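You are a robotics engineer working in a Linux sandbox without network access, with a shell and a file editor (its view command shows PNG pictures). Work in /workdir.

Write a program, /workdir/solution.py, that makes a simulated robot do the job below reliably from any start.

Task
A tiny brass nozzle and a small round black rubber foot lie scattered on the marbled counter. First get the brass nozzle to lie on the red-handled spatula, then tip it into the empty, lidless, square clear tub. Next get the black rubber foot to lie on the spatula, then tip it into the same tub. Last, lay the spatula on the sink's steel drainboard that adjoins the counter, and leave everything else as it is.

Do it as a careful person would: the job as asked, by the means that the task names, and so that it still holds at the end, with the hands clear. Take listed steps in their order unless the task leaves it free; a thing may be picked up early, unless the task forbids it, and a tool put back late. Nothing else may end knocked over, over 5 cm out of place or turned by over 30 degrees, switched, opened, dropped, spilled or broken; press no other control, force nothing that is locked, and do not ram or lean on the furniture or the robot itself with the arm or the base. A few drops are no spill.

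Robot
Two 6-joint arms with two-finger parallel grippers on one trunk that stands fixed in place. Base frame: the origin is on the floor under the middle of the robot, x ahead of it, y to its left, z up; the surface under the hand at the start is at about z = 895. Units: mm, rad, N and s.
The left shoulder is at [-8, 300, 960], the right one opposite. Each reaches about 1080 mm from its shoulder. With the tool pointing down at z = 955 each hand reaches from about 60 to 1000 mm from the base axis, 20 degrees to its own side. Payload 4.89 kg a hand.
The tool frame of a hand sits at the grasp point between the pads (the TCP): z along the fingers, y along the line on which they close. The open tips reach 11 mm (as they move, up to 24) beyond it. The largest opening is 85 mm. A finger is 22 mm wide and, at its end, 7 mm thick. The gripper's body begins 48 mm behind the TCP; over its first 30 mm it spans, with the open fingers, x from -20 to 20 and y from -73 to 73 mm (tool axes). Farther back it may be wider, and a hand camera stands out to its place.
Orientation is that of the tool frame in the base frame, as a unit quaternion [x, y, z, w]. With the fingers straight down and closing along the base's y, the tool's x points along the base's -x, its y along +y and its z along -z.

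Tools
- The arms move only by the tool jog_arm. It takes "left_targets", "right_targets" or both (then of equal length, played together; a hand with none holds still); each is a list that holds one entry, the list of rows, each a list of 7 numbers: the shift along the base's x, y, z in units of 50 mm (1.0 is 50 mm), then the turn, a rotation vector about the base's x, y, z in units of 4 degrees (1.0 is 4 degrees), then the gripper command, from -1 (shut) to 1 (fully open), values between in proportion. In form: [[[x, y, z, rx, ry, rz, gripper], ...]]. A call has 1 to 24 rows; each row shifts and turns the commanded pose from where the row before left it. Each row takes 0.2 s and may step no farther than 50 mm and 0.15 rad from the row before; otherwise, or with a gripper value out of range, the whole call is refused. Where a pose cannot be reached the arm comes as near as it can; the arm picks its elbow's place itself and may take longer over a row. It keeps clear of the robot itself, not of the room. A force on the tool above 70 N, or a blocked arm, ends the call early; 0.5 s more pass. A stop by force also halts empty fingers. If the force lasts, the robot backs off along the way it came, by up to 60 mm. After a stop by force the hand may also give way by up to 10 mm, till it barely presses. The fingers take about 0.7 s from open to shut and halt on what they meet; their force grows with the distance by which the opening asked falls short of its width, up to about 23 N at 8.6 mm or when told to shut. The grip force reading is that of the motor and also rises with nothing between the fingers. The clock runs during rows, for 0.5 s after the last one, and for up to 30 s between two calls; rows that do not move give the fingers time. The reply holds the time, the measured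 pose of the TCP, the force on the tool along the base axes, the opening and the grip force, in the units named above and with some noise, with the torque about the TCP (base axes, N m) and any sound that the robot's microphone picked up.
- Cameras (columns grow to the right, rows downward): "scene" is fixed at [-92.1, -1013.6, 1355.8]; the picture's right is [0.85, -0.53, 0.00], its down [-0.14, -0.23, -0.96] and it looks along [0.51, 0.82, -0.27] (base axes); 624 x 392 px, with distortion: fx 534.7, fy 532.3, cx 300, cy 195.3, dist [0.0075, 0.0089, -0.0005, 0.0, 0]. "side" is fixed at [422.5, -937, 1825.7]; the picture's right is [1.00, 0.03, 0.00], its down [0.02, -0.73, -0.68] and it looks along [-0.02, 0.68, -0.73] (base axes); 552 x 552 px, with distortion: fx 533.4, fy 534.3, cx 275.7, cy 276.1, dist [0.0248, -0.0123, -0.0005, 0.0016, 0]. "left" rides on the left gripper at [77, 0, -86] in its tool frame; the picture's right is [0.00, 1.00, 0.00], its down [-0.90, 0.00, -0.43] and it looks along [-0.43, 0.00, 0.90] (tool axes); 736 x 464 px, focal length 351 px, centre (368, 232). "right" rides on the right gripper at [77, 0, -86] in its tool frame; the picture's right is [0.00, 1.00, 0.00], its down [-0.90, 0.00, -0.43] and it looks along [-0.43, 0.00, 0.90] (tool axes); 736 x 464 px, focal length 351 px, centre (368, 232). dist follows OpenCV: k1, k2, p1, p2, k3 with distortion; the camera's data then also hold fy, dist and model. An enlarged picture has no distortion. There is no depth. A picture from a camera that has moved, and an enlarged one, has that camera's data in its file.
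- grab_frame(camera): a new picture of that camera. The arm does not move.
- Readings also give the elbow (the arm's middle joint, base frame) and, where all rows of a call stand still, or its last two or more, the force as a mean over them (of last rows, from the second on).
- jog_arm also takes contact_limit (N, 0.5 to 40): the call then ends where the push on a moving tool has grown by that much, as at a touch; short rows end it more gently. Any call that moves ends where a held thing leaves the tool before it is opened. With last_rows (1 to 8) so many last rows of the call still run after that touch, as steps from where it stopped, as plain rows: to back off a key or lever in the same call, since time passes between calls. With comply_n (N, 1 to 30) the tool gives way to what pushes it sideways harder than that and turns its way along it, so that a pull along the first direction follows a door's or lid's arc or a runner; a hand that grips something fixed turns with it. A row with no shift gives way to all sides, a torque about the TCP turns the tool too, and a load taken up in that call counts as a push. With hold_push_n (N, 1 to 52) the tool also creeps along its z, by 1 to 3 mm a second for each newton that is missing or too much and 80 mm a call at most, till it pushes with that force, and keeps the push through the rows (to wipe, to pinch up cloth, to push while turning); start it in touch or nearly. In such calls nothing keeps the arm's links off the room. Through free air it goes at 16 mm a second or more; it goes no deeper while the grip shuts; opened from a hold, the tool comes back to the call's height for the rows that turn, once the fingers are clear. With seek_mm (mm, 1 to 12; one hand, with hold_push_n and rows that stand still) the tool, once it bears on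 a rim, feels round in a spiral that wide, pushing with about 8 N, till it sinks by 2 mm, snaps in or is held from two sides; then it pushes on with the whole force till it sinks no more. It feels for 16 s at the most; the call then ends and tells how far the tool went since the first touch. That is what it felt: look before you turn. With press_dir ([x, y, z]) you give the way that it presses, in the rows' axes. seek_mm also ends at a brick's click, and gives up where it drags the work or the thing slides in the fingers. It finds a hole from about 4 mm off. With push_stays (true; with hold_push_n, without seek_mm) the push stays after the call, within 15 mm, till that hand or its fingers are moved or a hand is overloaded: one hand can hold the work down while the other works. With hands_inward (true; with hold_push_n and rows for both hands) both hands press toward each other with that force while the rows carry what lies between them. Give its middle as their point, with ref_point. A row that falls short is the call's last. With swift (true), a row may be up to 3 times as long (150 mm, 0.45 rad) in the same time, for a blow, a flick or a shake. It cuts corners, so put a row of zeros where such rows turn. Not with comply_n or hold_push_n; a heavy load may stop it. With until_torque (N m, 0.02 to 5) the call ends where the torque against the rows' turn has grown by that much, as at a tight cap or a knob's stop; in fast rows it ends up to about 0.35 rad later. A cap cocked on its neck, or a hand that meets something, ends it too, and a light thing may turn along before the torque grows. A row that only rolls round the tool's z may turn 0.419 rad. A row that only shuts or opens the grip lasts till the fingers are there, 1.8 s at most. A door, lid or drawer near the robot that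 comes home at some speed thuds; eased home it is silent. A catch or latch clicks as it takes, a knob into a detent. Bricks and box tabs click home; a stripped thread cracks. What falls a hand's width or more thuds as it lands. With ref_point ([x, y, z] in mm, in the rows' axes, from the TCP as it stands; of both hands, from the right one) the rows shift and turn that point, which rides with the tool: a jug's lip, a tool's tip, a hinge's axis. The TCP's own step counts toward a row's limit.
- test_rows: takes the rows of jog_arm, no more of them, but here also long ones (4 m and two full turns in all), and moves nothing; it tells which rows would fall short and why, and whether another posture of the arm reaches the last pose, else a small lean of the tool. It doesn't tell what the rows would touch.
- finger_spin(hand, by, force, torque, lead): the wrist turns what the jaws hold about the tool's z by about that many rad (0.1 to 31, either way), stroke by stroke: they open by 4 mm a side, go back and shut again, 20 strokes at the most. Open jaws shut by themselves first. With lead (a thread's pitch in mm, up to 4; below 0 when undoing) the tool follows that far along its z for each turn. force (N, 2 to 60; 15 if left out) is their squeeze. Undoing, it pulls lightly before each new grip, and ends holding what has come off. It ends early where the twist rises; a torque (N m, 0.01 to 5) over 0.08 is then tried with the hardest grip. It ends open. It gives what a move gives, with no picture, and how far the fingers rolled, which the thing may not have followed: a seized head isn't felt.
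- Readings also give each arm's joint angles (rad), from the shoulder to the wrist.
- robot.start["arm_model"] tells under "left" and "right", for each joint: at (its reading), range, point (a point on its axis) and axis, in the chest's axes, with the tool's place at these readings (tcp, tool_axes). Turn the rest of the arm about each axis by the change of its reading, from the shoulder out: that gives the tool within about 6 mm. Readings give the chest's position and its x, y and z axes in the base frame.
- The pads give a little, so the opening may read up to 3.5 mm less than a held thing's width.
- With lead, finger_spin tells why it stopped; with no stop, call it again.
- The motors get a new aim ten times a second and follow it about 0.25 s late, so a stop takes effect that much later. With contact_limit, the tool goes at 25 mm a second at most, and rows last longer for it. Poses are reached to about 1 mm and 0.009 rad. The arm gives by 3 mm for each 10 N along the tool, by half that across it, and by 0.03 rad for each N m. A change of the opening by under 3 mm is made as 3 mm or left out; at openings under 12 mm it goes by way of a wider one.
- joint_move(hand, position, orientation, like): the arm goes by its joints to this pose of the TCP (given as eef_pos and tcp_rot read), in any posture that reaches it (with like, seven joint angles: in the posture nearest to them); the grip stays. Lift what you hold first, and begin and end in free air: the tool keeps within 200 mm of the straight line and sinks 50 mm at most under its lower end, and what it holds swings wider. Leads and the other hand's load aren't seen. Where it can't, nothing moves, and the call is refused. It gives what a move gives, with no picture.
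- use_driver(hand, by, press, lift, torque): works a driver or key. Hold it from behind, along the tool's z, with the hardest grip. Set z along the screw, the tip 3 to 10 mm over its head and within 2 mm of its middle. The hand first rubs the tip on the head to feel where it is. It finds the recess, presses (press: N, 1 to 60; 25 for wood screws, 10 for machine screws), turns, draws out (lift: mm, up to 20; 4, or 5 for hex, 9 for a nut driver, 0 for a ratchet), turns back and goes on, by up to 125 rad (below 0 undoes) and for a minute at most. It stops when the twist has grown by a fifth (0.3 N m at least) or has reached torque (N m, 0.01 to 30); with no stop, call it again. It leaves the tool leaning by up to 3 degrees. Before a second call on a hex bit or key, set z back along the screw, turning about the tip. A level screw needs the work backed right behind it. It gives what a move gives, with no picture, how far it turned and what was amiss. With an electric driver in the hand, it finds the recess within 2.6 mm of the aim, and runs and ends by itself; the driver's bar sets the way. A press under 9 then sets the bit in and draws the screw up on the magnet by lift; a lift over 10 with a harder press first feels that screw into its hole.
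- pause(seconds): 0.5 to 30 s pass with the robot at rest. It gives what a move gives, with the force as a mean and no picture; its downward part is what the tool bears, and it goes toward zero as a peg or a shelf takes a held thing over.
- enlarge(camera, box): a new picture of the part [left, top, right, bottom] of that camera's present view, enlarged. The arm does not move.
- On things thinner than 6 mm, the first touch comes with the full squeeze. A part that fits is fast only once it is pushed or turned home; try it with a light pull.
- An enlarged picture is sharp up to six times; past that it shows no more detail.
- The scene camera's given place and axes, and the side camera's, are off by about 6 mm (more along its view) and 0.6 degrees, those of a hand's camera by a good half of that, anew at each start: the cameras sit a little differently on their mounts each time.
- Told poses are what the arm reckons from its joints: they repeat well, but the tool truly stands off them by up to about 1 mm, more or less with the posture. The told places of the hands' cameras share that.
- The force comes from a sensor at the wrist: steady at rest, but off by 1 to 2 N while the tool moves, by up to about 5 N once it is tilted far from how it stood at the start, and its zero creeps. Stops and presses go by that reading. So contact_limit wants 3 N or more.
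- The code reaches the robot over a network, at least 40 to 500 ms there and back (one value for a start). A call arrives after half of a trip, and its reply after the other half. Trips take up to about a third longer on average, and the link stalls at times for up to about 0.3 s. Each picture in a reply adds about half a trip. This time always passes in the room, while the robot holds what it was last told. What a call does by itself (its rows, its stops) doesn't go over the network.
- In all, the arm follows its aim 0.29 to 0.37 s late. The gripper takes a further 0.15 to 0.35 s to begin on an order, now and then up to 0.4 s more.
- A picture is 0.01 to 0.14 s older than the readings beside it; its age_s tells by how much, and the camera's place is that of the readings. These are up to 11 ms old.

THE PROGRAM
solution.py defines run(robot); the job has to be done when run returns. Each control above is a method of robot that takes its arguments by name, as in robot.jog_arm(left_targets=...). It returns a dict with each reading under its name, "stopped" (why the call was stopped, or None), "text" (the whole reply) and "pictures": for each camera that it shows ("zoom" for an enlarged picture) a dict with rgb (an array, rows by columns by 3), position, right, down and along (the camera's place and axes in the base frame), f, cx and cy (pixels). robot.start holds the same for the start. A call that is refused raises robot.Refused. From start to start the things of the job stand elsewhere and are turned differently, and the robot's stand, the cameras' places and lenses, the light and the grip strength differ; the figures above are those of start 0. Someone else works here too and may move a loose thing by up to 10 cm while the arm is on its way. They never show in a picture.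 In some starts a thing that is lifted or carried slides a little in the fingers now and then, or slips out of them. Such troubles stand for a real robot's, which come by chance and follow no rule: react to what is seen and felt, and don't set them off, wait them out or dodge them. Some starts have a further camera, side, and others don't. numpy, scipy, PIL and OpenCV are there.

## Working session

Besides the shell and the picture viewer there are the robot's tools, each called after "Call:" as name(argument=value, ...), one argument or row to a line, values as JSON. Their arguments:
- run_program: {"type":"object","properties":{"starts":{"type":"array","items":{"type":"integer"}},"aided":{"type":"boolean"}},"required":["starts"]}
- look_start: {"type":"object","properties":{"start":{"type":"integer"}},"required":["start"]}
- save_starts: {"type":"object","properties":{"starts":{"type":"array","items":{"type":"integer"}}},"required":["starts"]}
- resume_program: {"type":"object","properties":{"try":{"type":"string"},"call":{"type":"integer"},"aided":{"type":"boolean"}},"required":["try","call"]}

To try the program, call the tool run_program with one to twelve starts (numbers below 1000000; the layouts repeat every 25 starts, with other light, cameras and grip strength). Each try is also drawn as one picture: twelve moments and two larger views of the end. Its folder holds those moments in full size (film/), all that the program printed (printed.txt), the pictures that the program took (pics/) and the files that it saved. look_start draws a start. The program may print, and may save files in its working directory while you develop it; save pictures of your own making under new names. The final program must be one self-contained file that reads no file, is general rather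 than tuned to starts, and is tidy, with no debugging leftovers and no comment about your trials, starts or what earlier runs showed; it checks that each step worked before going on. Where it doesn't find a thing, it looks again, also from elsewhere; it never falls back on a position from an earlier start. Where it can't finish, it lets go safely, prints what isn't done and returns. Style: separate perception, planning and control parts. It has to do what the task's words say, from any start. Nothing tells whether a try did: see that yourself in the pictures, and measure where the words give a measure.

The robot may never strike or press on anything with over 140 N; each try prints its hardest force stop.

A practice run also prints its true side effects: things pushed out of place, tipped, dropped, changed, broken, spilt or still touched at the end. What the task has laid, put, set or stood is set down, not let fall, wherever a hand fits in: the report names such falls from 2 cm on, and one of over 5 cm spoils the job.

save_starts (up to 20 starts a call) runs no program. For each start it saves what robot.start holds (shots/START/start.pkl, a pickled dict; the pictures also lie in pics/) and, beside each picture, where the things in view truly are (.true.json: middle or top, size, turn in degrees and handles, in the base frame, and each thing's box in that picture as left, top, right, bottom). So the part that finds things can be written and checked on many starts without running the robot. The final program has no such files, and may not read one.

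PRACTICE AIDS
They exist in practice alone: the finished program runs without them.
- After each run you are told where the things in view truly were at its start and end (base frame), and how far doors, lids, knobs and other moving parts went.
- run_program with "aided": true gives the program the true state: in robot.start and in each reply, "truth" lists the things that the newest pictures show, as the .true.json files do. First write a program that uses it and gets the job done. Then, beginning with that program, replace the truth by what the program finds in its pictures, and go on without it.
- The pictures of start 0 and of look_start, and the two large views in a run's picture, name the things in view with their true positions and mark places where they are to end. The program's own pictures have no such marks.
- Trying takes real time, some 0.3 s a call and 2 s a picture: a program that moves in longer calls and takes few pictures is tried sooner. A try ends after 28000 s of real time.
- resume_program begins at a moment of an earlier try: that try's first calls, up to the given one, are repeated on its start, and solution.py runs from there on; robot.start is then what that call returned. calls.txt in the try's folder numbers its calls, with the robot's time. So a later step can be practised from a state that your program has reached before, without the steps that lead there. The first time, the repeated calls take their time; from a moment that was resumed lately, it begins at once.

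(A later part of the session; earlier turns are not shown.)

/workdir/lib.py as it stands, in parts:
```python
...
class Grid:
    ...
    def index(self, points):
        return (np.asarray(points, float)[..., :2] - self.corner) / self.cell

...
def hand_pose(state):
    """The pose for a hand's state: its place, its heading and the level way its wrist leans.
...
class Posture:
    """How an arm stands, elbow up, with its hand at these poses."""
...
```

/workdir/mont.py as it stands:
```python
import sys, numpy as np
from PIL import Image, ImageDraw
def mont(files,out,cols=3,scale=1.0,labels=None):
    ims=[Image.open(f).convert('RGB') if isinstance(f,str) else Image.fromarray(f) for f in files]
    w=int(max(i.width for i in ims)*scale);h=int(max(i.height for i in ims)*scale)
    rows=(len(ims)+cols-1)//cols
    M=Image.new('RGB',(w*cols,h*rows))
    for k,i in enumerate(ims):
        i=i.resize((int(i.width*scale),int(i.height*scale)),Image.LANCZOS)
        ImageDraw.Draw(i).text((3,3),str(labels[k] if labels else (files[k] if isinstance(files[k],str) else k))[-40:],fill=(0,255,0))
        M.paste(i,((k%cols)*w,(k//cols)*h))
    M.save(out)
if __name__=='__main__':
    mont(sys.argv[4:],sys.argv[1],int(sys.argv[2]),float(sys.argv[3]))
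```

View /workdir/runs/007_start0/film.png

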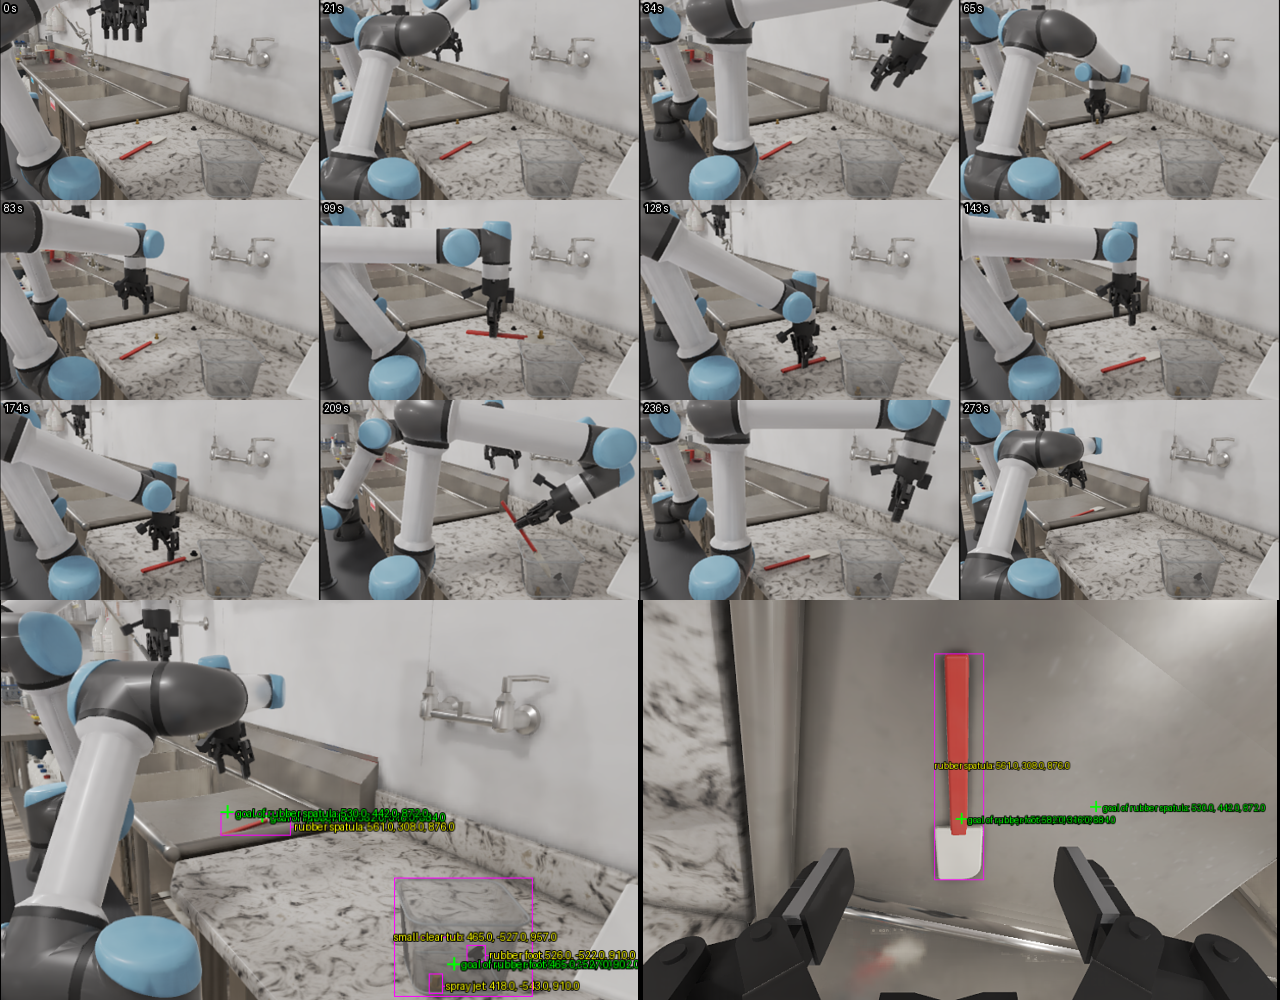

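```bash
cd /workdir; sed -n '24,125p' runs/007_start0/log.txt | cut -c1-210
```

```text
  #23 37.0 grab r0 [ 549.2 -209.9 1200.1] [-90   0 -25] w85.2 F M  |  
 search spatula -> [ 357.3 -182.7  892.4] 22.2 
 search brass nozzle -> [496.   73.  892.4] 0.0 
 search rubber foot -> [ 684.4 -118.7  892.4] 0.0 
seek brass nozzle
  #24 51.9 jog_ r8 [ 496.4   72.9 1064.8] [-60   0   0] w85.2 F[0.2, 0.1, 0.0] M[-0.02, 0.03, 0.01]  |  
  #25 51.9 grab r0 [ 496.4   72.9 1064.8] [-60   0   0] w85.2 F M  |  
 watch_tub -> False 
 sight brass nozzle -> [497.7  72.6 892.4] 0.0 
seek spatula
  #26 55.5 jog_ r11 [ 348.7 -187.1 1065.8] [22  0  0] w85.2 F[0.4, 0.2, 0.1] M[-0.01, 0.06, 0.01]  |  
  #27 55.5 grab r0 [ 348.7 -187.1 1065.8] [22  0  0] w85.2 F M  |  
 watch_tub -> False 
 sight spatula -> [ 357.7 -182.9  892.4] 22.0 
pick brass nozzle
  #28 59.2 jog_ r11 [496.6  72.9 947.1] [30  0  0] w85.2 F[0.4, 0.2, -0.2] M[-0.03, 0.07, 0.02]  |  
  #29 59.2 grab r0 [496.6  72.9 947.1] [30  0  0] w85.2 F M  |  
 watch_tub -> False 
 sight brass nozzle -> [497.1  73.8 892.4] 0.0 
  #30 63.6 jog_ r20 [498.1  73.7 917.7] [30  0  0] w37.6 F[0.1, 0.4, 0.5] M[-0.04, 0.05, 0.02] stopped in row 16 (right hand): the force on the tool changed by as much as was asked; the commanded pose now lies 
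 touch -> 2.7904125050347375 
  #31 64.7 jog_ r1 [497.3  74.2 923.9] [30  0  0] w37.6 F[-0.2, 0.5, -0.3] M[-0.06, -0.02, 0.0]  |  
  #32 65.7 jog_ r1 [497.2  73.4 928.5] [30  0  0] w37.6 F[0.3, 0.8, -0.6] M[-0.11, 0.06, 0.0]  |  
  #33 67.4 jog_ r1 [497.1  73.5 928.7] [30  0  0] w10.8 F[0.1, 1.0, -0.4] M[-0.13, 0.04, -0.01]  | N[497  73 906 -58   1] 
put [ 472.5 -136.6  933.9] -165.3
  #34 70.6 jog_ r11 [ 472.6 -137.1  968.3] [15  0  0] w10.8 F[-0.3, 0.2, -0.2] M[-0.02, -0.03, 0.01]  | N[ 473 -137  946  -73    0] 
  #35 74.9 jog_ r24 [ 472.4 -136.8  936.3] [15  0  0] w10.8 F[0.1, 0.4, 0.0] M[-0.04, 0.02, 0.01] stopped in row 18 (right hand): the force on the tool changed by as much as was asked; the commanded pose now li
 touch -> 2.3904125050346465 
  #36 76.5 jog_ r1 [ 472.4 -136.8  936.3] [15  0  0] w38.4 F[0.2, 0.3, -0.4] M[-0.04, 0.03, 0.01]  | N[ 473 -137  914  -72    0] 
  #37 77.6 jog_ r1 [ 472.5 -136.7  968.4] [15  0  0] w38.4 F[-0.2, 0.7, -0.2] M[-0.1, -0.02, -0.01]  |  
  #38 79.5 jog_ r1 [ 472.4 -136.6  968.3] [15  0  0] w85.2 F[-0.1, 0.7, -0.4] M[-0.09, -0.01, 0.0]  |  
seek brass nozzle
  #39 81.0 jog_ r3 [ 472.3 -136.6 1075.9] [15  0  0] w85.2 F[0.4, 0.2, -0.4] M[-0.02, 0.07, -0.01]  |  
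  #40 81.0 grab r0 [ 472.3 -136.6 1075.9] [15  0  0] w85.2 F M  |  
 watch_tub -> False 
 sight brass nozzle -> [ 472.6 -137.1  900.4] 0.0 
seek spatula
  #41 83.0 jog_ r3 [ 348.1 -186.5 1064.5] [22  0  0] w85.2 F[0.2, 0.7, 0.5] M[-0.1, 0.04, 0.01]  |  
  #42 83.0 grab r0 [ 348.1 -186.5 1064.5] [22  0  0] w85.2 F M  |  
 watch_tub -> False 
 sight spatula -> [ 357.8 -182.7  892.4] 22.1 
tip brass nozzle
pick spatula
  #43 85.4 jog_ r5 [ 348.3 -187.   948.2] [22  0  0] w85.2 F[0.6, 0.6, 0.2] M[-0.07, 0.07, 0.02]  |  
  #44 85.4 grab r0 [ 348.3 -187.   948.2] [22  0  0] w85.2 F M  |  
 watch_tub -> False 
 sight spatula -> [ 359.  -182.4  892.4] 22.1 
  #45 89.8 jog_ r20 [ 350.7 -185.7  918.2] [22  0  0] w34.0 F[0.0, 0.8, 0.4] M[-0.09, -0.03, 0.0] stopped in row 16 (right hand): the force on the tool changed by as much as was asked; the commanded pose now li
 touch -> 2.7704125050347557 
  #46 90.8 jog_ r1 [ 349.2 -186.1  924.3] [22  0  0] w34.0 F[0.2, 0.3, -0.4] M[-0.01, 0.03, -0.01]  |  
  #47 91.9 jog_ r1 [ 349.9 -186.5  919.4] [22  0  0] w34.0 F[-0.1, 0.9, -0.1] M[-0.11, -0.01, 0.0]  |  
  #48 93.8 jog_ r1 [ 349.9 -186.5  919.2] [22  0  0] w18.0 F[0.2, 0.9, 0.1] M[-0.11, 0.01, -0.01]  | S[ 392 -169  900   22    0] 
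  #49 98.8 jog_ r20 [ 351.7 -416.4 1068.8] [-45   0   0] w18.0 F[-0.6, 1.0, -1.0] M[-0.08, -0.03, 0.0]  | N[ 446 -510 1064 -139    0] S[ 384 -449 1049  -45    0] 
check_tub 
  #50 103.1 jog_ l17 [ 568.   -40.  1152.9] [-102    8   33] w85.2 F[1.9, -0.9, -1.8] M[-0.06, 0.26, -0.18]  |  
  #51 103.1 enla l0 [ 568.   -40.  1152.9] [-102    8   33] w85.2 F M  |  
 watch_tub -> True [ 464.7 -527.6  892.4] 149.1
  #52 110.0 jog_ r24 [ 413.7 -476.4 1094.5] [-45  39 -38] w18.0 F[-0.1, 0.3, -0.5] M[0.06, -0.02, -0.02]  | N[ 418 -543  910  108    0] S[ 421 -484 1046  -45   54] 
  #53 111.8 paus r0 [ 413.7 -476.4 1094.4] [-45  39 -38] w18.0 F[0.2, 0.3, -0.6] M[0.04, 0.01, 0.01]  |  
  #54 115.4 jog_ r14 [ 352.7 -416.2 1069.1] [-45   0   0] w18.0 F[0.3, 0.0, -1.3] M[0.05, 0.09, 0.0]  | S[ 385 -448 1049  -45    0] 
  #55 119.9 jog_ l18 [ 379.5  519.6 1300.9] [0 0 0] w85.2 F[-0.2, -0.3, -0.3] M[0.04, -0.01, 0.0]  |  
put [ 376.  -326.4  916.4] -179.9
  #56 124.1 jog_ r14 [ 375.3 -325.8  951.2] [0 0 0] w18.0 F[0.1, 0.5, -0.6] M[-0.03, 0.07, 0.01]  | S[ 421 -326  932    0    0] 
  #57 128.5 jog_ r24 [ 376.9 -326.9  919.3] [0 0 0] w18.0 F[0.8, 0.1, 0.6] M[0.0, 0.17, 0.02] stopped in row 18 (right hand): the force on the tool changed by as much as was asked; the commanded pose now lies o
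 touch -> 2.8704125050346647 
  #58 130.0 jog_ r1 [ 376.8 -326.9  919.3] [0 0 0] w34.4 F[0.4, 0.1, 0.2] M[0.01, 0.06, 0.01]  | S[ 423 -327  899    0    0] 
  #59 131.0 jog_ r1 [ 376.1 -326.4  951. ] [0 0 0] w34.4 F[0.0, -0.6, -0.8] M[0.1, 0.01, -0.02]  |  
  #60 132.7 jog_ r1 [ 376.7 -326.9  950.9] [0 0 0] w85.2 F[0.0, 0.4, -0.5] M[-0.04, 0.01, 0.0]  |  
seek brass nozzle
  #61 135.8 jog_ r10 [ 523.1 -526.4 1133.6] [ 0 12  0] w85.2 F[-0.1, 0.4, -0.4] M[-0.01, 0.03, 0.01]  |  
  #62 135.8 grab r0 [ 523.1 -526.4 1133.6] [ 0 12  0] w85.2 F M  |  
 watch_tub -> True [ 464.7 -527.6  892.4] 149.1
 sight brass nozzle -> [ 418.  -543.   892.4] 0.0 
seek rubber foot
  #63 139.7 jog_ r10 [ 684.3 -118.5 1063.5] [60  0  0] w85.2 F[-0.6, 0.7, -0.1] M[-0.08, -0.1, 0.0]  |  
  #64 139.7 grab r0 [ 684.3 -118.5 1063.5] [60  0  0] w85.2 F M  |  
 watch_tub -> False 
 sight rubber foot -> [ 684.2 -120.1  892.4] 0.0 
seek spatula
  #65 142.8 jog_ r9 [ 376.1 -326.6 1067.3] [0 0 0] w85.2 F[1.1, 0.3, 0.1] M[-0.03, 0.18, -0.01]  |  
  #66 142.8 grab r0 [ 376.1 -326.6 1067.3] [0 0 0] w85.2 F M  |  
 watch_tub -> False 
 sight spatula -> [ 386.3 -327.1  892.4] -0.0 
pick rubber foot
  #67 146.8 jog_ r13 [ 684.4 -120.5  946.2] [30  0  0] w85.2 F[0.0, 1.0, 0.1] M[-0.12, 0.0, 0.01]  |  
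  #68 146.8 grab r0 [ 684.4 -120.5  946.2] [30  0  0] w85.2 F M  |  
 watch_tub -> False 
 sight rubber foot -> [ 684.1 -120.1  892.4] 0.0 
  #69 151.3 jog_ r20 [ 684.8 -120.1  916.6] [30  0  0] w46.4 F[-0.1, 0.7, 0.0] M[-0.09, -0.01, 0.02] stopped in row 16 (right hand): the force on the tool changed by as much as was asked; the commanded pose now
 touch -> 2.730412505034792 
  #70 152.4 jog_ r1 [ 683.  -120.5  922.5] [30  0  0] w46.4 F[0.5, -0.1, -0.7] M[0.03, 0.06, -0.01]  |  
  #71 153.4 jog_ r1 [ 684.1 -120.2  925.6] [30  0  0] w46.4 F[0.3, -0.2, -0.5] M[0.05, 0.04, 0.0]  |  
  #72 155.1 jog_ r1 [ 684.3 -120.1  926.7] [30  0  0] w16.8 F[-0.1, 0.0, -0.2] M[0.0, 0.01, 0.0]  | F[ 685 -120  902 -106    2] 
put [ 510.5 -327.2  932. ] -164.9
  #73 159.1 jog_ r15 [ 510.3 -327.6  966.5] [15  0  0] w16.8 F[0.3, 0.7, -0.6] M[-0.08, 0.06, -0.01]  | F[ 511 -328  942 -121    2] 
  #74 163.5 jog_ r24 [ 510.8 -327.3  934.6] [15  0  0] w16.8 F[-0.2, -0.1, 0.4] M[0.01, -0.06, 0.02] stopped in row 18 (right hand): the force on the tool changed by as much as was asked; the commanded pose now
 touch -> 2.6304125050347693 
  #75 165.2 jog_ r1 [ 510.8 -327.3  934.6] [15  0  0] w45.6 F[-0.2, -0.1, 0.0] M[0.02, -0.01, 0.02]  | F[ 512 -327  910 -121    0] 
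  #76 166.2 jog_ r1 [ 510.6 -327.3  966.7] [15  0  0] w45.6 F[0.0, 0.2, 0.1] M[-0.04, 0.0, 0.01]  |  
  #77 167.9 jog_ r1 [ 510.3 -327.2  966.6] [15  0  0] w85.2 F[-0.1, 0.4, 0.1] M[-0.05, 0.0, 0.01]  |  
seek rubber foot
  #78 169.5 jog_ r3 [ 510.2 -327.3 1074.6] [15  0  0] w85.2 F[0.4, 0.6, -0.2] M[-0.06, 0.07, 0.0]  |  
```

Call:
run_program(
  starts=[2,3,4,5,6,7,8,9,10,11,12,13],
  aided=true,
)

```text
start 2: the program ran to its end; ended at 337 s after 162 calls; force stops 0; side effects: none; picture: runs/008_start2/film.png
truly, at the start (base frame, mm): spray jet middle [374.0, -95.0, 906.0], turned 80.0 degrees; rubber spatula middle [555.0, -141.0, 899.0], turned -136.0 degrees; small clear tub middle [618.0, -397.0, 957.0], turned 21.0 degrees; rubber foot middle [708.0, -139.0, 902.0], turned -131.0 degrees; clean side drainboard top [530.0, 442.0, 872.0], turned 180.0 degrees; capped wall faucet cold handle middle [794.0, -337.0, 1305.0], turned to 0.0 degrees (shut 0.0, open 90.0); capped wall faucet hot handle middle [794.0, -104.0, 1305.0], turned to 0.0 degrees (shut 0.0, open 90.0)
truly, at the end (base frame, mm): spray jet middle [614.0, -443.0, 907.0], turned 116.0 degrees; rubber spatula middle [543.0, 304.0, 876.0], turned 0.0 degrees; small clear tub middle [618.0, -397.0, 957.0], turned 21.0 degrees; rubber foot middle [618.0, -398.0, 906.0], turned -179.0 degrees; clean side drainboard top [530.0, 442.0, 872.0], turned 180.0 degrees
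truly, parts that move: capped wall faucet cold handle turns from 0 (shut) to 90 (open) degrees: 0 at the start, 0 to 0 on the way, 0 at the end; capped wall faucet hot handle turns from 0 (shut) to 90 (open) degrees: 0 at the start, 0 to 0 on the way, 0 at the end
Looking again: stopped in row 13 (left hand): the arm was blocked; the commanded pose is now the measured one.
Looking again: the spatula slipped out of the fingers.
Both parts are in the tub and the spatula lies on the drainboard.

start 3: the program ran to its end; ended at 301 s after 136 calls; force stops 0; side effects: none; picture: runs/008_start3/film.png
truly, at the start (base frame, mm): spray jet middle [453.0, -30.0, 906.0], turned -133.0 degrees; rubber spatula middle [650.0, -239.0, 899.0], turned -29.0 degrees; small clear tub middle [478.0, -459.0, 957.0], turned -51.0 degrees; rubber foot middle [536.0, 45.0, 902.0], turned -53.0 degrees; clean side drainboard top [530.0, 442.0, 872.0], turned -180.0 degrees; capped wall faucet cold handle middle [794.0, -337.0, 1305.0], turned to 0.0 degrees (shut 0.0, open 90.0); capped wall faucet hot handle middle [794.0, -103.0, 1305.0], turned to 0.0 degrees (shut 0.0, open 90.0)
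truly, at the end (base frame, mm): spray jet middle [468.0, -484.0, 907.0], turned 44.0 degrees; rubber spatula middle [558.0, 311.0, 876.0], turned 20.0 degrees; small clear tub middle [478.0, -459.0, 957.0], turned -51.0 degrees; rubber foot middle [519.0, -485.0, 906.0], turned -3.0 degrees; clean side drainboard top [530.0, 442.0, 872.0], turned -180.0 degrees
truly, parts that move: capped wall faucet cold handle turns from 0 (shut) to 90 (open) degrees: 0 at the start, 0 to 0 on the way, 0 at the end; capped wall faucet hot handle turns from 0 (shut) to 90 (open) degrees: 0 at the start, 0 to 0 on the way, 0 at the end
Both parts are in the tub and the spatula lies on the drainboard.

start 4: the program ran to its end; ended at 255 s after 124 calls; force stops 0; side effects: none; picture: runs/008_start4/film.png
truly, at the start (base frame, mm): spray jet middle [517.0, -128.0, 906.0], turned 123.0 degrees; rubber spatula middle [637.0, -64.0, 899.0], turned -74.0 degrees; small clear tub middle [665.0, -432.0, 957.0], turned -129.0 degrees; rubber foot middle [304.0, -85.0, 902.0], turned -51.0 degrees; clean side drainboard top [530.0, 442.0, 872.0], turned -180.0 degrees; capped wall faucet hot handle middle [794.0, -103.0, 1305.0], turned to 0.0 degrees (shut 0.0, open 90.0); capped wall faucet cold handle middle [794.0, -337.0, 1305.0], turned to 0.0 degrees (shut 0.0, open 90.0)
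truly, at the end (base frame, mm): spray jet middle [660.0, -490.0, 907.0], turned -15.0 degrees; rubber spatula middle [542.0, 297.0, 876.0], turned 0.0 degrees; small clear tub middle [664.0, -431.0, 957.0], turned -128.0 degrees; rubber foot middle [617.0, -454.0, 910.0], turned 16.0 degrees; clean side drainboard top [530.0, 442.0, 872.0], turned -180.0 degrees
truly, parts that move: capped wall faucet hot handle turns from 0 (shut) to 90 (open) degrees: 0 at the start, 0 to 0 on the way, 0 at the end; capped wall faucet cold handle turns from 0 (shut) to 90 (open) degrees: 0 at the start, 0 to 0 on the way, 0 at the end
Looking again: the spatula slipped out of the fingers.
Both parts are in the tub and the spatula lies on the drainboard.

start 5: the program ran to its end; ended at 261 s after 120 calls; force stops 0; side effects: none; picture: runs/008_start5/film.png
truly, at the start (base frame, mm): spray jet middle [433.0, -145.0, 906.0], turned 55.0 degrees; rubber spatula middle [319.0, -139.0, 899.0], turned 86.0 degrees; small clear tub middle [586.0, -431.0, 957.0], turned -163.0 degrees; rubber foot middle [466.0, 44.0, 902.0], turned 86.0 degrees; clean side drainboard top [530.0, 442.0, 872.0], turned -180.0 degrees; capped wall faucet cold handle middle [794.0, -337.0, 1305.0], turned to 0.0 degrees (shut 0.0, open 90.0); capped wall faucet hot handle middle [794.0, -103.0, 1305.0], turned to 0.0 degrees (shut 0.0, open 90.0)
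truly, at the end (base frame, mm): spray jet middle [621.0, -400.0, 910.0], turned -157.0 degrees; rubber spatula middle [536.0, 315.0, 876.0], turned 20.0 degrees; small clear tub middle [586.0, -431.0, 957.0], turned -164.0 degrees; rubber foot middle [624.0, -458.0, 906.0], turned -32.0 degrees; clean side drainboard top [530.0, 442.0, 872.0], turned -180.0 degrees
truly, parts that move: capped wall faucet cold handle turns from 0 (shut) to 90 (open) degrees: 0 at the start, 0 to 0 on the way, 0 at the end; capped wall faucet hot handle turns from 0 (shut) to 90 (open) degrees: 0 at the start, 0 to 0 on the way, 0 at the end
Both parts are in the tub and the spatula lies on the drainboard.

start 6: the program ran to its end; ended at 853 s after 420 calls; force stops 0; side effects: none; picture: runs/008_start6/film.png
truly, at the start (base frame, mm): spray jet middle [445.0, -14.0, 906.0], turned -161.0 degrees; rubber spatula middle [329.0, -162.0, 899.0], turned -12.0 degrees; small clear tub middle [695.0, -447.0, 957.0], turned -43.0 degrees; rubber foot middle [544.0, -125.0, 902.0], turned -151.0 degrees; clean side drainboard top [530.0, 442.0, 872.0], turned -180.0 degrees; capped wall faucet cold handle middle [794.0, -337.0, 1305.0], turned to 0.0 degrees (shut 0.0, open 90.0); capped wall faucet hot handle middle [794.0, -103.0, 1305.0], turned to 0.0 degrees (shut 0.0, open 90.0)
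truly, at the end (base frame, mm): spray jet middle [681.0, -462.0, 907.0], turned 76.0 degrees; rubber spatula middle [496.0, -354.0, 899.0], turned -120.0 degrees; small clear tub middle [695.0, -447.0, 957.0], turned -43.0 degrees; rubber foot middle [544.0, -125.0, 902.0], turned -151.0 degrees; clean side drainboard top [530.0, 442.0, 872.0], turned -180.0 degrees; capped wall faucet cold handle middle [794.0, -337.0, 1305.0], turned to 0.0 degrees (shut 0.0, open 90.0)
truly, parts that move: capped wall faucet cold handle turns from 0 (shut) to 90 (open) degrees: 0 at the start, 0 to 0 on the way, 0 at the end; capped wall faucet hot handle turns from 0 (shut) to 90 (open) degrees: 0 at the start, 0 to 0 on the way, 0 at the end
Looking again: the brass nozzle is not where it was.
Looking again: the tub does not stay in its place.
Looking again: the tub does not stay in its place.
Looking again: the tub does not stay in its place.
Looking again: the tub does not stay in its place.
Looking again: the tub does not stay in its place.
Looking again: the tub does not stay in its place.
Looking again: the tub does not stay in its place.
Looking again: the tub does not stay in its place.
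Looking again: the tub does not stay in its place.
Looking again: the tub does not stay in its place.
Looking again: the tub does not stay in its place.
Not done (too many attempts): tip the brass nozzle into the tub; tip the rubber foot into the tub; lay the spatula on the drainboard.

start 7: the program ran to its end; ended at 170 s after 79 calls; force stops 0; side effects: none; picture: runs/008_start7/film.png
truly, at the start (base frame, mm): spray jet middle [399.0, 40.0, 906.0], turned 154.0 degrees; rubber spatula middle [298.0, -155.0, 899.0], turned -98.0 degrees; small clear tub middle [478.0, -102.0, 957.0], turned 39.0 degrees; rubber foot middle [647.0, -33.0, 902.0], turned 112.0 degrees; clean side drainboard top [530.0, 442.0, 872.0], turned 180.0 degrees; capped wall faucet hot handle middle [794.0, -104.0, 1305.0], turned to 0.0 degrees (shut 0.0, open 90.0)
truly, at the end (base frame, mm): spray jet middle [399.0, 40.0, 906.0], turned 154.0 degrees; rubber spatula middle [328.0, -274.0, 899.0], turned -60.0 degrees; small clear tub middle [478.0, -102.0, 957.0], turned 39.0 degrees; rubber foot middle [647.0, -33.0, 902.0], turned 112.0 degrees; clean side drainboard top [530.0, 442.0, 872.0], turned 180.0 degrees
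truly, parts that move: capped wall faucet hot handle turns from 0 (shut) to 90 (open) degrees: 0 at the start, 0 to 0 on the way, 0 at the end; capped wall faucet cold handle turns from 0 (shut) to 90 (open) degrees: 0 at the start, 0 to 0 on the way, 0 at the end
Looking again: stopped in row 7 (right hand): the arm was blocked; the commanded pose is now the measured one.
Looking again: stopped in row 7 (right hand): the arm was blocked; the commanded pose is now the measured one.
Looking again: stopped in row 7 (right hand): the arm was blocked; the commanded pose is now the measured one.
Looking again: stopped in row 2 (right hand): the arm was blocked (upper arm on something outside); the commanded pose is now the measured one.
Looking again: stopped in row 7 (right hand): the arm was blocked (upper arm on something outside); the commanded pose is now the measured one.
Looking again: stopped in row 7 (right hand): the arm was blocked; the commanded pose is now the measured one.
Looking again: stopped in row 7 (right hand): the arm was blocked (upper arm on something outside); the commanded pose is now the measured one.
Looking again: stopped in row 7 (right hand): the arm was blocked; the commanded pose is now the measured one.
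Looking again: stopped in row 7 (right hand): the arm was blocked; the commanded pose is now the measured one.
Looking again: stopped in row 7 (right hand): the arm was blocked; the commanded pose is now the measured one.
Looking again: stopped in row 7 (right hand): the arm was blocked; the commanded pose is now the measured one.
Looking again: stopped in row 7 (right hand): the arm was blocked; the commanded pose is now the measured one.
Looking again: stopped in row 7 (right hand): the arm was blocked; the commanded pose is now the measured one.
Not done (too many attempts): tip the brass nozzle into the tub; tip the rubber foot into the tub; lay the spatula on the drainboard.

start 8: the program ran to its end; ended at 397 s after 216 calls; force stops 0; side effects: none; picture: runs/008_start8/film.png
truly, at the start (base frame, mm): spray jet middle [539.0, -1.0, 906.0], turned -168.0 degrees; rubber spatula middle [553.0, -283.0, 899.0], turned 177.0 degrees; small clear tub middle [493.0, -502.0, 957.0], turned 133.0 degrees; rubber foot middle [451.0, -184.0, 902.0], turned -59.0 degrees; clean side drainboard top [530.0, 442.0, 872.0], turned -180.0 degrees; capped wall faucet cold handle middle [794.0, -337.0, 1305.0], turned to 0.0 degrees (shut 0.0, open 90.0); capped wall faucet hot handle middle [794.0, -103.0, 1305.0], turned to 0.0 degrees (shut 0.0, open 90.0)
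truly, at the end (base frame, mm): spray jet middle [631.0, -255.0, 903.0], turned 96.0 degrees; rubber spatula middle [534.0, -266.0, 899.0], turned 30.0 degrees; small clear tub middle [493.0, -502.0, 957.0], turned 133.0 degrees; rubber foot middle [451.0, -184.0, 902.0], turned -59.0 degrees; clean side drainboard top [530.0, 442.0, 872.0], turned -180.0 degrees; capped wall faucet cold handle middle [794.0, -337.0, 1305.0], turned to 0.0 degrees (shut 0.0, open 90.0); capped wall faucet hot handle middle [794.0, -103.0, 1305.0], turned to 0.0 degrees (shut 0.0, open 90.0)
truly, parts that move: capped wall faucet cold handle turns from 0 (shut) to 90 (open) degrees: 0 at the start, 0 to 0 on the way, 0 at the end; capped wall faucet hot handle turns from 0 (shut) to 90 (open) degrees: 0 at the start, 0 to 0 on the way, 0 at the end
Looking again: the brass nozzle slipped out of the fingers.
Looking again: the spatula slipped out of the fingers.
Looking again: the spatula slipped out of the fingers.
Looking again: the spatula slipped out of the fingers.
Looking again: there is no room to take the brass nozzle.
Looking again: there is no room to take the brass nozzle.
Looking again: there is no room to take the brass nozzle.
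Looking again: there is no room to take the brass nozzle.
Not done (too many attempts): tip the brass nozzle into the tub; tip the rubber foot into the tub; lay the spatula on the drainboard.

start 9: the program ran to its end; ended at 255 s after 126 calls; force stops 0; side effects: none; picture: runs/008_start9/film.png
truly, at the start (base frame, mm): spray jet middle [329.0, -171.0, 906.0], turned -91.0 degrees; rubber spatula middle [438.0, -100.0, 899.0], turned -3.0 degrees; small clear tub middle [570.0, -320.0, 957.0], turned 45.0 degrees; rubber foot middle [596.0, 7.0, 902.0], turned -127.0 degrees; clean side drainboard top [530.0, 442.0, 872.0], turned 180.0 degrees; capped wall faucet cold handle middle [794.0, -337.0, 1305.0], turned to 0.0 degrees (shut 0.0, open 90.0); capped wall faucet hot handle middle [794.0, -104.0, 1305.0], turned to 0.0 degrees (shut 0.0, open 90.0)
truly, at the end (base frame, mm): spray jet middle [559.0, -310.0, 907.0], turned -136.0 degrees; rubber spatula middle [511.0, 350.0, 876.0], turned 40.0 degrees; small clear tub middle [570.0, -320.0, 957.0], turned 45.0 degrees; rubber foot middle [574.0, -326.0, 908.0], turned -143.0 degrees; clean side drainboard top [530.0, 442.0, 872.0], turned 180.0 degrees
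truly, parts that move: capped wall faucet cold handle turns from 0 (shut) to 90 (open) degrees: 0 at the start, 0 to 0 on the way, 0 at the end; capped wall faucet hot handle turns from 0 (shut) to 90 (open) degrees: 0 at the start, 0 to 0 on the way, 0 at the end
Looking again: the spatula is not where it was.
Both parts are in the tub and the spatula lies on the drainboard.

start 10: the program ran to its end; ended at 319 s after 133 calls; force stops 0; side effects: none; picture: runs/008_start10/film.png
truly, at the start (base frame, mm): spray jet middle [503.0, -234.0, 906.0], turned -103.0 degrees; rubber spatula middle [374.0, -265.0, 899.0], turned 60.0 degrees; small clear tub middle [708.0, -331.0, 957.0], turned 156.0 degrees; rubber foot middle [705.0, -190.0, 902.0], turned 34.0 degrees; clean side drainboard top [530.0, 392.0, 872.0], turned 180.0 degrees; capped wall faucet hot handle middle [794.0, -154.0, 1305.0], turned to 0.0 degrees (shut 0.0, open 90.0); capped wall faucet cold handle middle [794.0, -387.0, 1305.0], turned to 0.0 degrees (shut 0.0, open 90.0)
truly, at the end (base frame, mm): spray jet middle [720.0, -323.0, 907.0], turned 88.0 degrees; rubber spatula middle [509.0, 312.0, 876.0], turned 120.0 degrees; small clear tub middle [708.0, -331.0, 957.0], turned 156.0 degrees; rubber foot middle [677.0, -328.0, 910.0], turned -18.0 degrees; clean side drainboard top [530.0, 392.0, 872.0], turned 180.0 degrees
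truly, parts that move: capped wall faucet hot handle turns from 0 (shut) to 90 (open) degrees: 0 at the start, 0 to 0 on the way, 0 at the end; capped wall faucet cold handle turns from 0 (shut) to 90 (open) degrees: 0 at the start, 0 to 0 on the way, 0 at the end
Looking again: the brass nozzle is not where it was.
Both parts are in the tub and the spatula lies on the drainboard.

start 11: the program ran to its end; ended at 360 s after 186 calls; force stops 0; side effects: none; picture: runs/008_start11/film.png
truly, at the start (base frame, mm): spray jet middle [393.0, -8.0, 906.0], turned 157.0 degrees; rubber spatula middle [343.0, -257.0, 899.0], turned -177.0 degrees; small clear tub middle [741.0, -325.0, 957.0], turned 112.0 degrees; rubber foot middle [705.0, -21.0, 902.0], turned 7.0 degrees; clean side drainboard top [530.0, 392.0, 872.0], turned 180.0 degrees
truly, at the end (base frame, mm): spray jet middle [304.0, -246.0, 903.0], turned -36.0 degrees; rubber spatula middle [380.0, -268.0, 899.0], turned -150.0 degrees; small clear tub middle [741.0, -325.0, 957.0], turned 112.0 degrees; rubber foot middle [705.0, -21.0, 902.0], turned 7.0 degrees; clean side drainboard top [530.0, 392.0, 872.0], turned 180.0 degrees
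truly, parts that move: capped wall faucet cold handle turns from 0 (shut) to 90 (open) degrees: 0 at the start, 0 to 0 on the way, 0 at the end; capped wall faucet hot handle turns from 0 (shut) to 90 (open) degrees: 0 at the start, 0 to 0 on the way, 0 at the end
Looking again: stopped in row 17 (right hand): the arm was blocked; the commanded pose is now the measured one.
Looking again: stopped in row 10 (right hand): the arm was blocked; the commanded pose is now the measured one.
Looking again: stopped in row 10 (right hand): the arm was blocked; the commanded pose is now the measured one.
Looking again: stopped in row 10 (right hand): the arm was blocked (upper arm on something outside); the commanded pose is now the measured one.
Looking again: stopped in row 10 (right hand): the arm was blocked (upper arm on something outside); the commanded pose is now the measured one.
Looking again: stopped in row 10 (right hand): the arm was blocked; the commanded pose is now the measured one.
Looking again: stopped in row 10 (right hand): the arm was blocked; the commanded pose is now the measured one.
Looking again: stopped in row 10 (right hand): the arm was blocked; the commanded pose is now the measured one.
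Looking again: the brass nozzle slipped out of the fingers.
Looking again: stopped in row 1 (right hand): the arm was blocked (upper arm on something outside); the commanded pose is now the measured one.
Looking again: stopped in row 2 (right hand): the arm was blocked (upper arm on something outside); the commanded pose is now the measured one.
Looking again: stopped in row 1 (right hand): the arm was blocked (upper arm on something outside); the commanded pose is now the measured one.
Looking again: stopped in row 1 (right hand): the arm was blocked (upper arm on something outside); the commanded pose is now the measured one.
Not done (too many attempts): tip the brass nozzle into the tub; tip the rubber foot into the tub; lay the spatula on the drainboard.

start 12: the program ran to its end; ended at 294 s after 131 calls; force stops 0; side effects: none; picture: runs/008_start12/film.png
truly, at the start (base frame, mm): spray jet middle [388.0, -169.0, 906.0], turned 6.0 degrees; rubber spatula middle [440.0, -339.0, 899.0], turned 19.0 degrees; small clear tub middle [695.0, -300.0, 957.0], turned -148.0 degrees; rubber foot middle [706.0, -69.0, 902.0], turned 99.0 degrees; clean side drainboard top [530.0, 442.0, 872.0], turned 180.0 degrees; capped wall faucet cold handle middle [794.0, -337.0, 1305.0], turned to 0.0 degrees (shut 0.0, open 90.0); capped wall faucet hot handle middle [794.0, -104.0, 1305.0], turned to 0.0 degrees (shut 0.0, open 90.0)
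truly, at the end (base frame, mm): spray jet middle [736.0, -311.0, 907.0], turned 10.0 degrees; rubber spatula middle [561.0, 309.0, 876.0], turned 20.0 degrees; small clear tub middle [693.0, -302.0, 957.0], turned -147.0 degrees; rubber foot middle [712.0, -261.0, 910.0], turned -29.0 degrees; clean side drainboard top [530.0, 442.0, 872.0], turned 180.0 degrees
truly, parts that move: capped wall faucet cold handle turns from 0 (shut) to 90 (open) degrees: 0 at the start, 0 to 0 on the way, 0 at the end; capped wall faucet hot handle turns from 0 (shut) to 90 (open) degrees: 0 at the start, 0 to 0 on the way, 0 at the end
Looking again: the spatula slipped out of the fingers.
Both parts are in the tub and the spatula lies on the drainboard.

start 13: the program ran to its end; ended at 105 s after 65 calls; force stops 0; side effects: pressed on ware rack with the arm or base; picture: runs/008_start13/film.png
truly, at the start (base frame, mm): spray jet middle [348.0, -83.0, 906.0], turned -46.0 degrees; rubber spatula middle [316.0, -198.0, 899.0], turned 15.0 degrees; small clear tub middle [613.0, -171.0, 957.0], turned -56.0 degrees; rubber foot middle [463.0, -105.0, 902.0], turned -38.0 degrees; clean side drainboard top [530.0, 442.0, 872.0], turned 180.0 degrees
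truly, at the end (base frame, mm): spray jet middle [348.0, -83.0, 906.0], turned -46.0 degrees; rubber spatula middle [316.0, -198.0, 899.0], turned 15.0 degrees; small clear tub middle [613.0, -171.0, 957.0], turned -56.0 degrees; rubber foot middle [463.0, -105.0, 902.0], turned -38.0 degrees; clean side drainboard top [530.0, 442.0, 872.0], turned 180.0 degrees
truly, parts that move: capped wall faucet cold handle turns from 0 (shut) to 90 (open) degrees: 0 at the start, 0 to 0 on the way, 0 at the end; capped wall faucet hot handle turns from 0 (shut) to 90 (open) degrees: 0 at the start, 0 to 0 on the way, 0 at the end
Looking again: stopped in row 10 (right hand): the arm was blocked (upper arm on something outside); the commanded pose is now the measured one.
Looking again: stopped in row 4 (right hand): the arm was blocked; the commanded pose is now the measured one.
Looking again: stopped in row 4 (right hand): the arm was blocked (upper arm on something outside); the commanded pose is now the measured one.
Looking again: stopped in row 4 (right hand): the arm was blocked; the commanded pose is now the measured one.
Looking again: stopped in row 4 (right hand): the arm was blocked; the commanded pose is now the measured one.
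Looking again: stopped in row 4 (right hand): the arm was blocked; the commanded pose is now the measured one.
Looking again: stopped in row 4 (right hand): the arm was blocked (upper arm on something outside); the commanded pose is now the measured one.
Looking again: stopped in row 4 (right hand): the arm was blocked (upper arm on something outside); the commanded pose is now the measured one.
Looking again: stopped in row 4 (right hand): the arm was blocked (upper arm on something outside); the commanded pose is now the measured one.
Looking again: stopped in row 4 (right hand): the arm was blocked (upper arm on something outside); the commanded pose is now the measured one.
Looking again: stopped in row 4 (right hand): the arm was blocked (upper arm on something outside); the commanded pose is now the measured one.
Looking again: stopped in row 4 (right hand): the arm was blocked (upper arm on something outside); the commanded pose is now the measured one.
Looking again: stopped in row 4 (right hand): the arm was blocked; the commanded pose is now the measured one.
Looking again: stopped in row 4 (right hand): the arm was blocked (upper arm on something outside); the commanded pose is now the measured one.
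Not done (too many attempts): tip the brass nozzle into the tub; tip the rubber foot into the tub; lay the spatula on the drainboard.
```

```bash
cd /workdir; grep -h "blocked" runs/008_*/log.txt | grep '#' | cut -c1-175 | awk '{k=$5" "$6" "$7" "$8; print}' | awk 'NR%1==0' | python3 -c "
import sys,re
from lib import *
np.set_printoptions(suppress=True,precision=0)
seen=[]
for l in sys.stdin:
    m=re.findall(r'\[([^\]]*)\]',l); p=np.array(m[0].split(),float); a=np.radians(np.array(m[1].split(),float)); side='left' if ' l' in l[:25] else 'right'
    if any(np.linalg.norm(p-q)<6 for q in seen): continue
    seen.append(p); P=Posture(side,hand_pose(np.r_[p,a]))
    print(side,p,np.degrees(a),'swing',np.degrees(P.swing).round(1),'elbow(upper)',P.centres[2],'elbow(fore)',P.centres[-1],l[l.index('stopped'):][:30])
"; python3 mont.py tmp/a.png 2 1.0 runs/008_start13/film/11* runs/008_start7/film/11* runs/008_start11/film/11* shots/4/pics/000_side.png 2>&1 | tail -1; ls shots/4/pics
```

```text
right [ 312. -296.  970.] [-162.    0.   -1.] swing -3.4 elbow(upper) [-166. -272. 1315.] elbow(fore) [-174. -406. 1315.] stopped in row 17 (right hand)
right [ 306. -284.  968.] [-144.    0.    0.] swing 0.6 elbow(upper) [-171. -288. 1318.] elbow(fore) [-170. -422. 1318.] stopped in row 10 (right hand)
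right [ 304. -276.  967.] [-142.    0.    0.] swing 2.3 elbow(upper) [-171. -295. 1320.] elbow(fore) [-166. -429. 1320.] stopped in row 10 (right hand)
right [ 318. -278.  989.] [-143.    1.    0.] swing 1.7 elbow(upper) [-158. -292. 1327.] elbow(fore) [-154. -426. 1327.] stopped in row 1 (right hand):
right [ 325. -279. 1044.] [-143.    1.    0.] swing 1.5 elbow(upper) [-161. -292. 1325.] elbow(fore) [-157. -426. 1325.] stopped in row 2 (right hand):
right [ 328. -277. 1057.] [-143.    1.    0.] swing 1.8 elbow(upper) [-159. -293. 1327.] elbow(fore) [-155. -427. 1327.] stopped in row 1 (right hand):
right [ 328. -278. 1065.] [-143.    1.    0.] swing 1.7 elbow(upper) [-159. -292. 1327.] elbow(fore) [-155. -426. 1327.] stopped in row 1 (right hand):
right [ 285. -181. 1069.] [-1.  0.  0.] swing 22.6 elbow(upper) [-168. -370. 1339.] elbow(fore) [-117. -493. 1339.] stopped in row 10 (right hand)
right [ 296. -181. 1071.] [12.  0. -1.] swing 21.1 elbow(upper) [-162. -362. 1342.] elbow(fore) [-114. -487. 1342.] stopped in row 4 (right hand):
right [ 285. -192. 1057.] [17.  2.  0.] swing 20.1 elbow(upper) [-168. -360. 1338.] elbow(fore) [-122. -486. 1338.] stopped in row 4 (right hand):
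left [ 365.  174. 1155.] [-65. -13.  31.] swing 2.7 elbow(upper) [-175.  275. 1309.] elbow(fore) [-182.  409. 1309.] stopped in row 13 (left hand):
right [ 311. -228. 1066.] [-59.   0.  -1.] swing 11.4 elbow(upper) [-170. -330. 1331.] elbow(fore) [-144. -461. 1331.] stopped in row 7 (right hand):
right [ 323. -229. 1071.] [-59.   0.  -1.] swing 10.9 elbow(upper) [-160. -326. 1336.] elbow(fore) [-134. -457. 1336.] stopped in row 7 (right hand):
right [ 320. -235. 1071.] [-60.   0.   0.] swing 10.5 elbow(upper) [-163. -325. 1334.] elbow(fore) [-139. -457. 1334.] stopped in row 2 (right hand):
right [ 309. -222. 1068.] [-59.   0.  -1.] swing 12.7 elbow(upper) [-170. -334. 1332.] elbow(fore) [-141. -465. 1332.] stopped in row 7 (right hand):
000_left.json
000_left.png
000_left.true.json
000_right.json
000_right.png
000_right.true.json
000_scene.json
000_scene.png
000_scene.true.json
000_side.json
000_side.png
000_side.true.json
```

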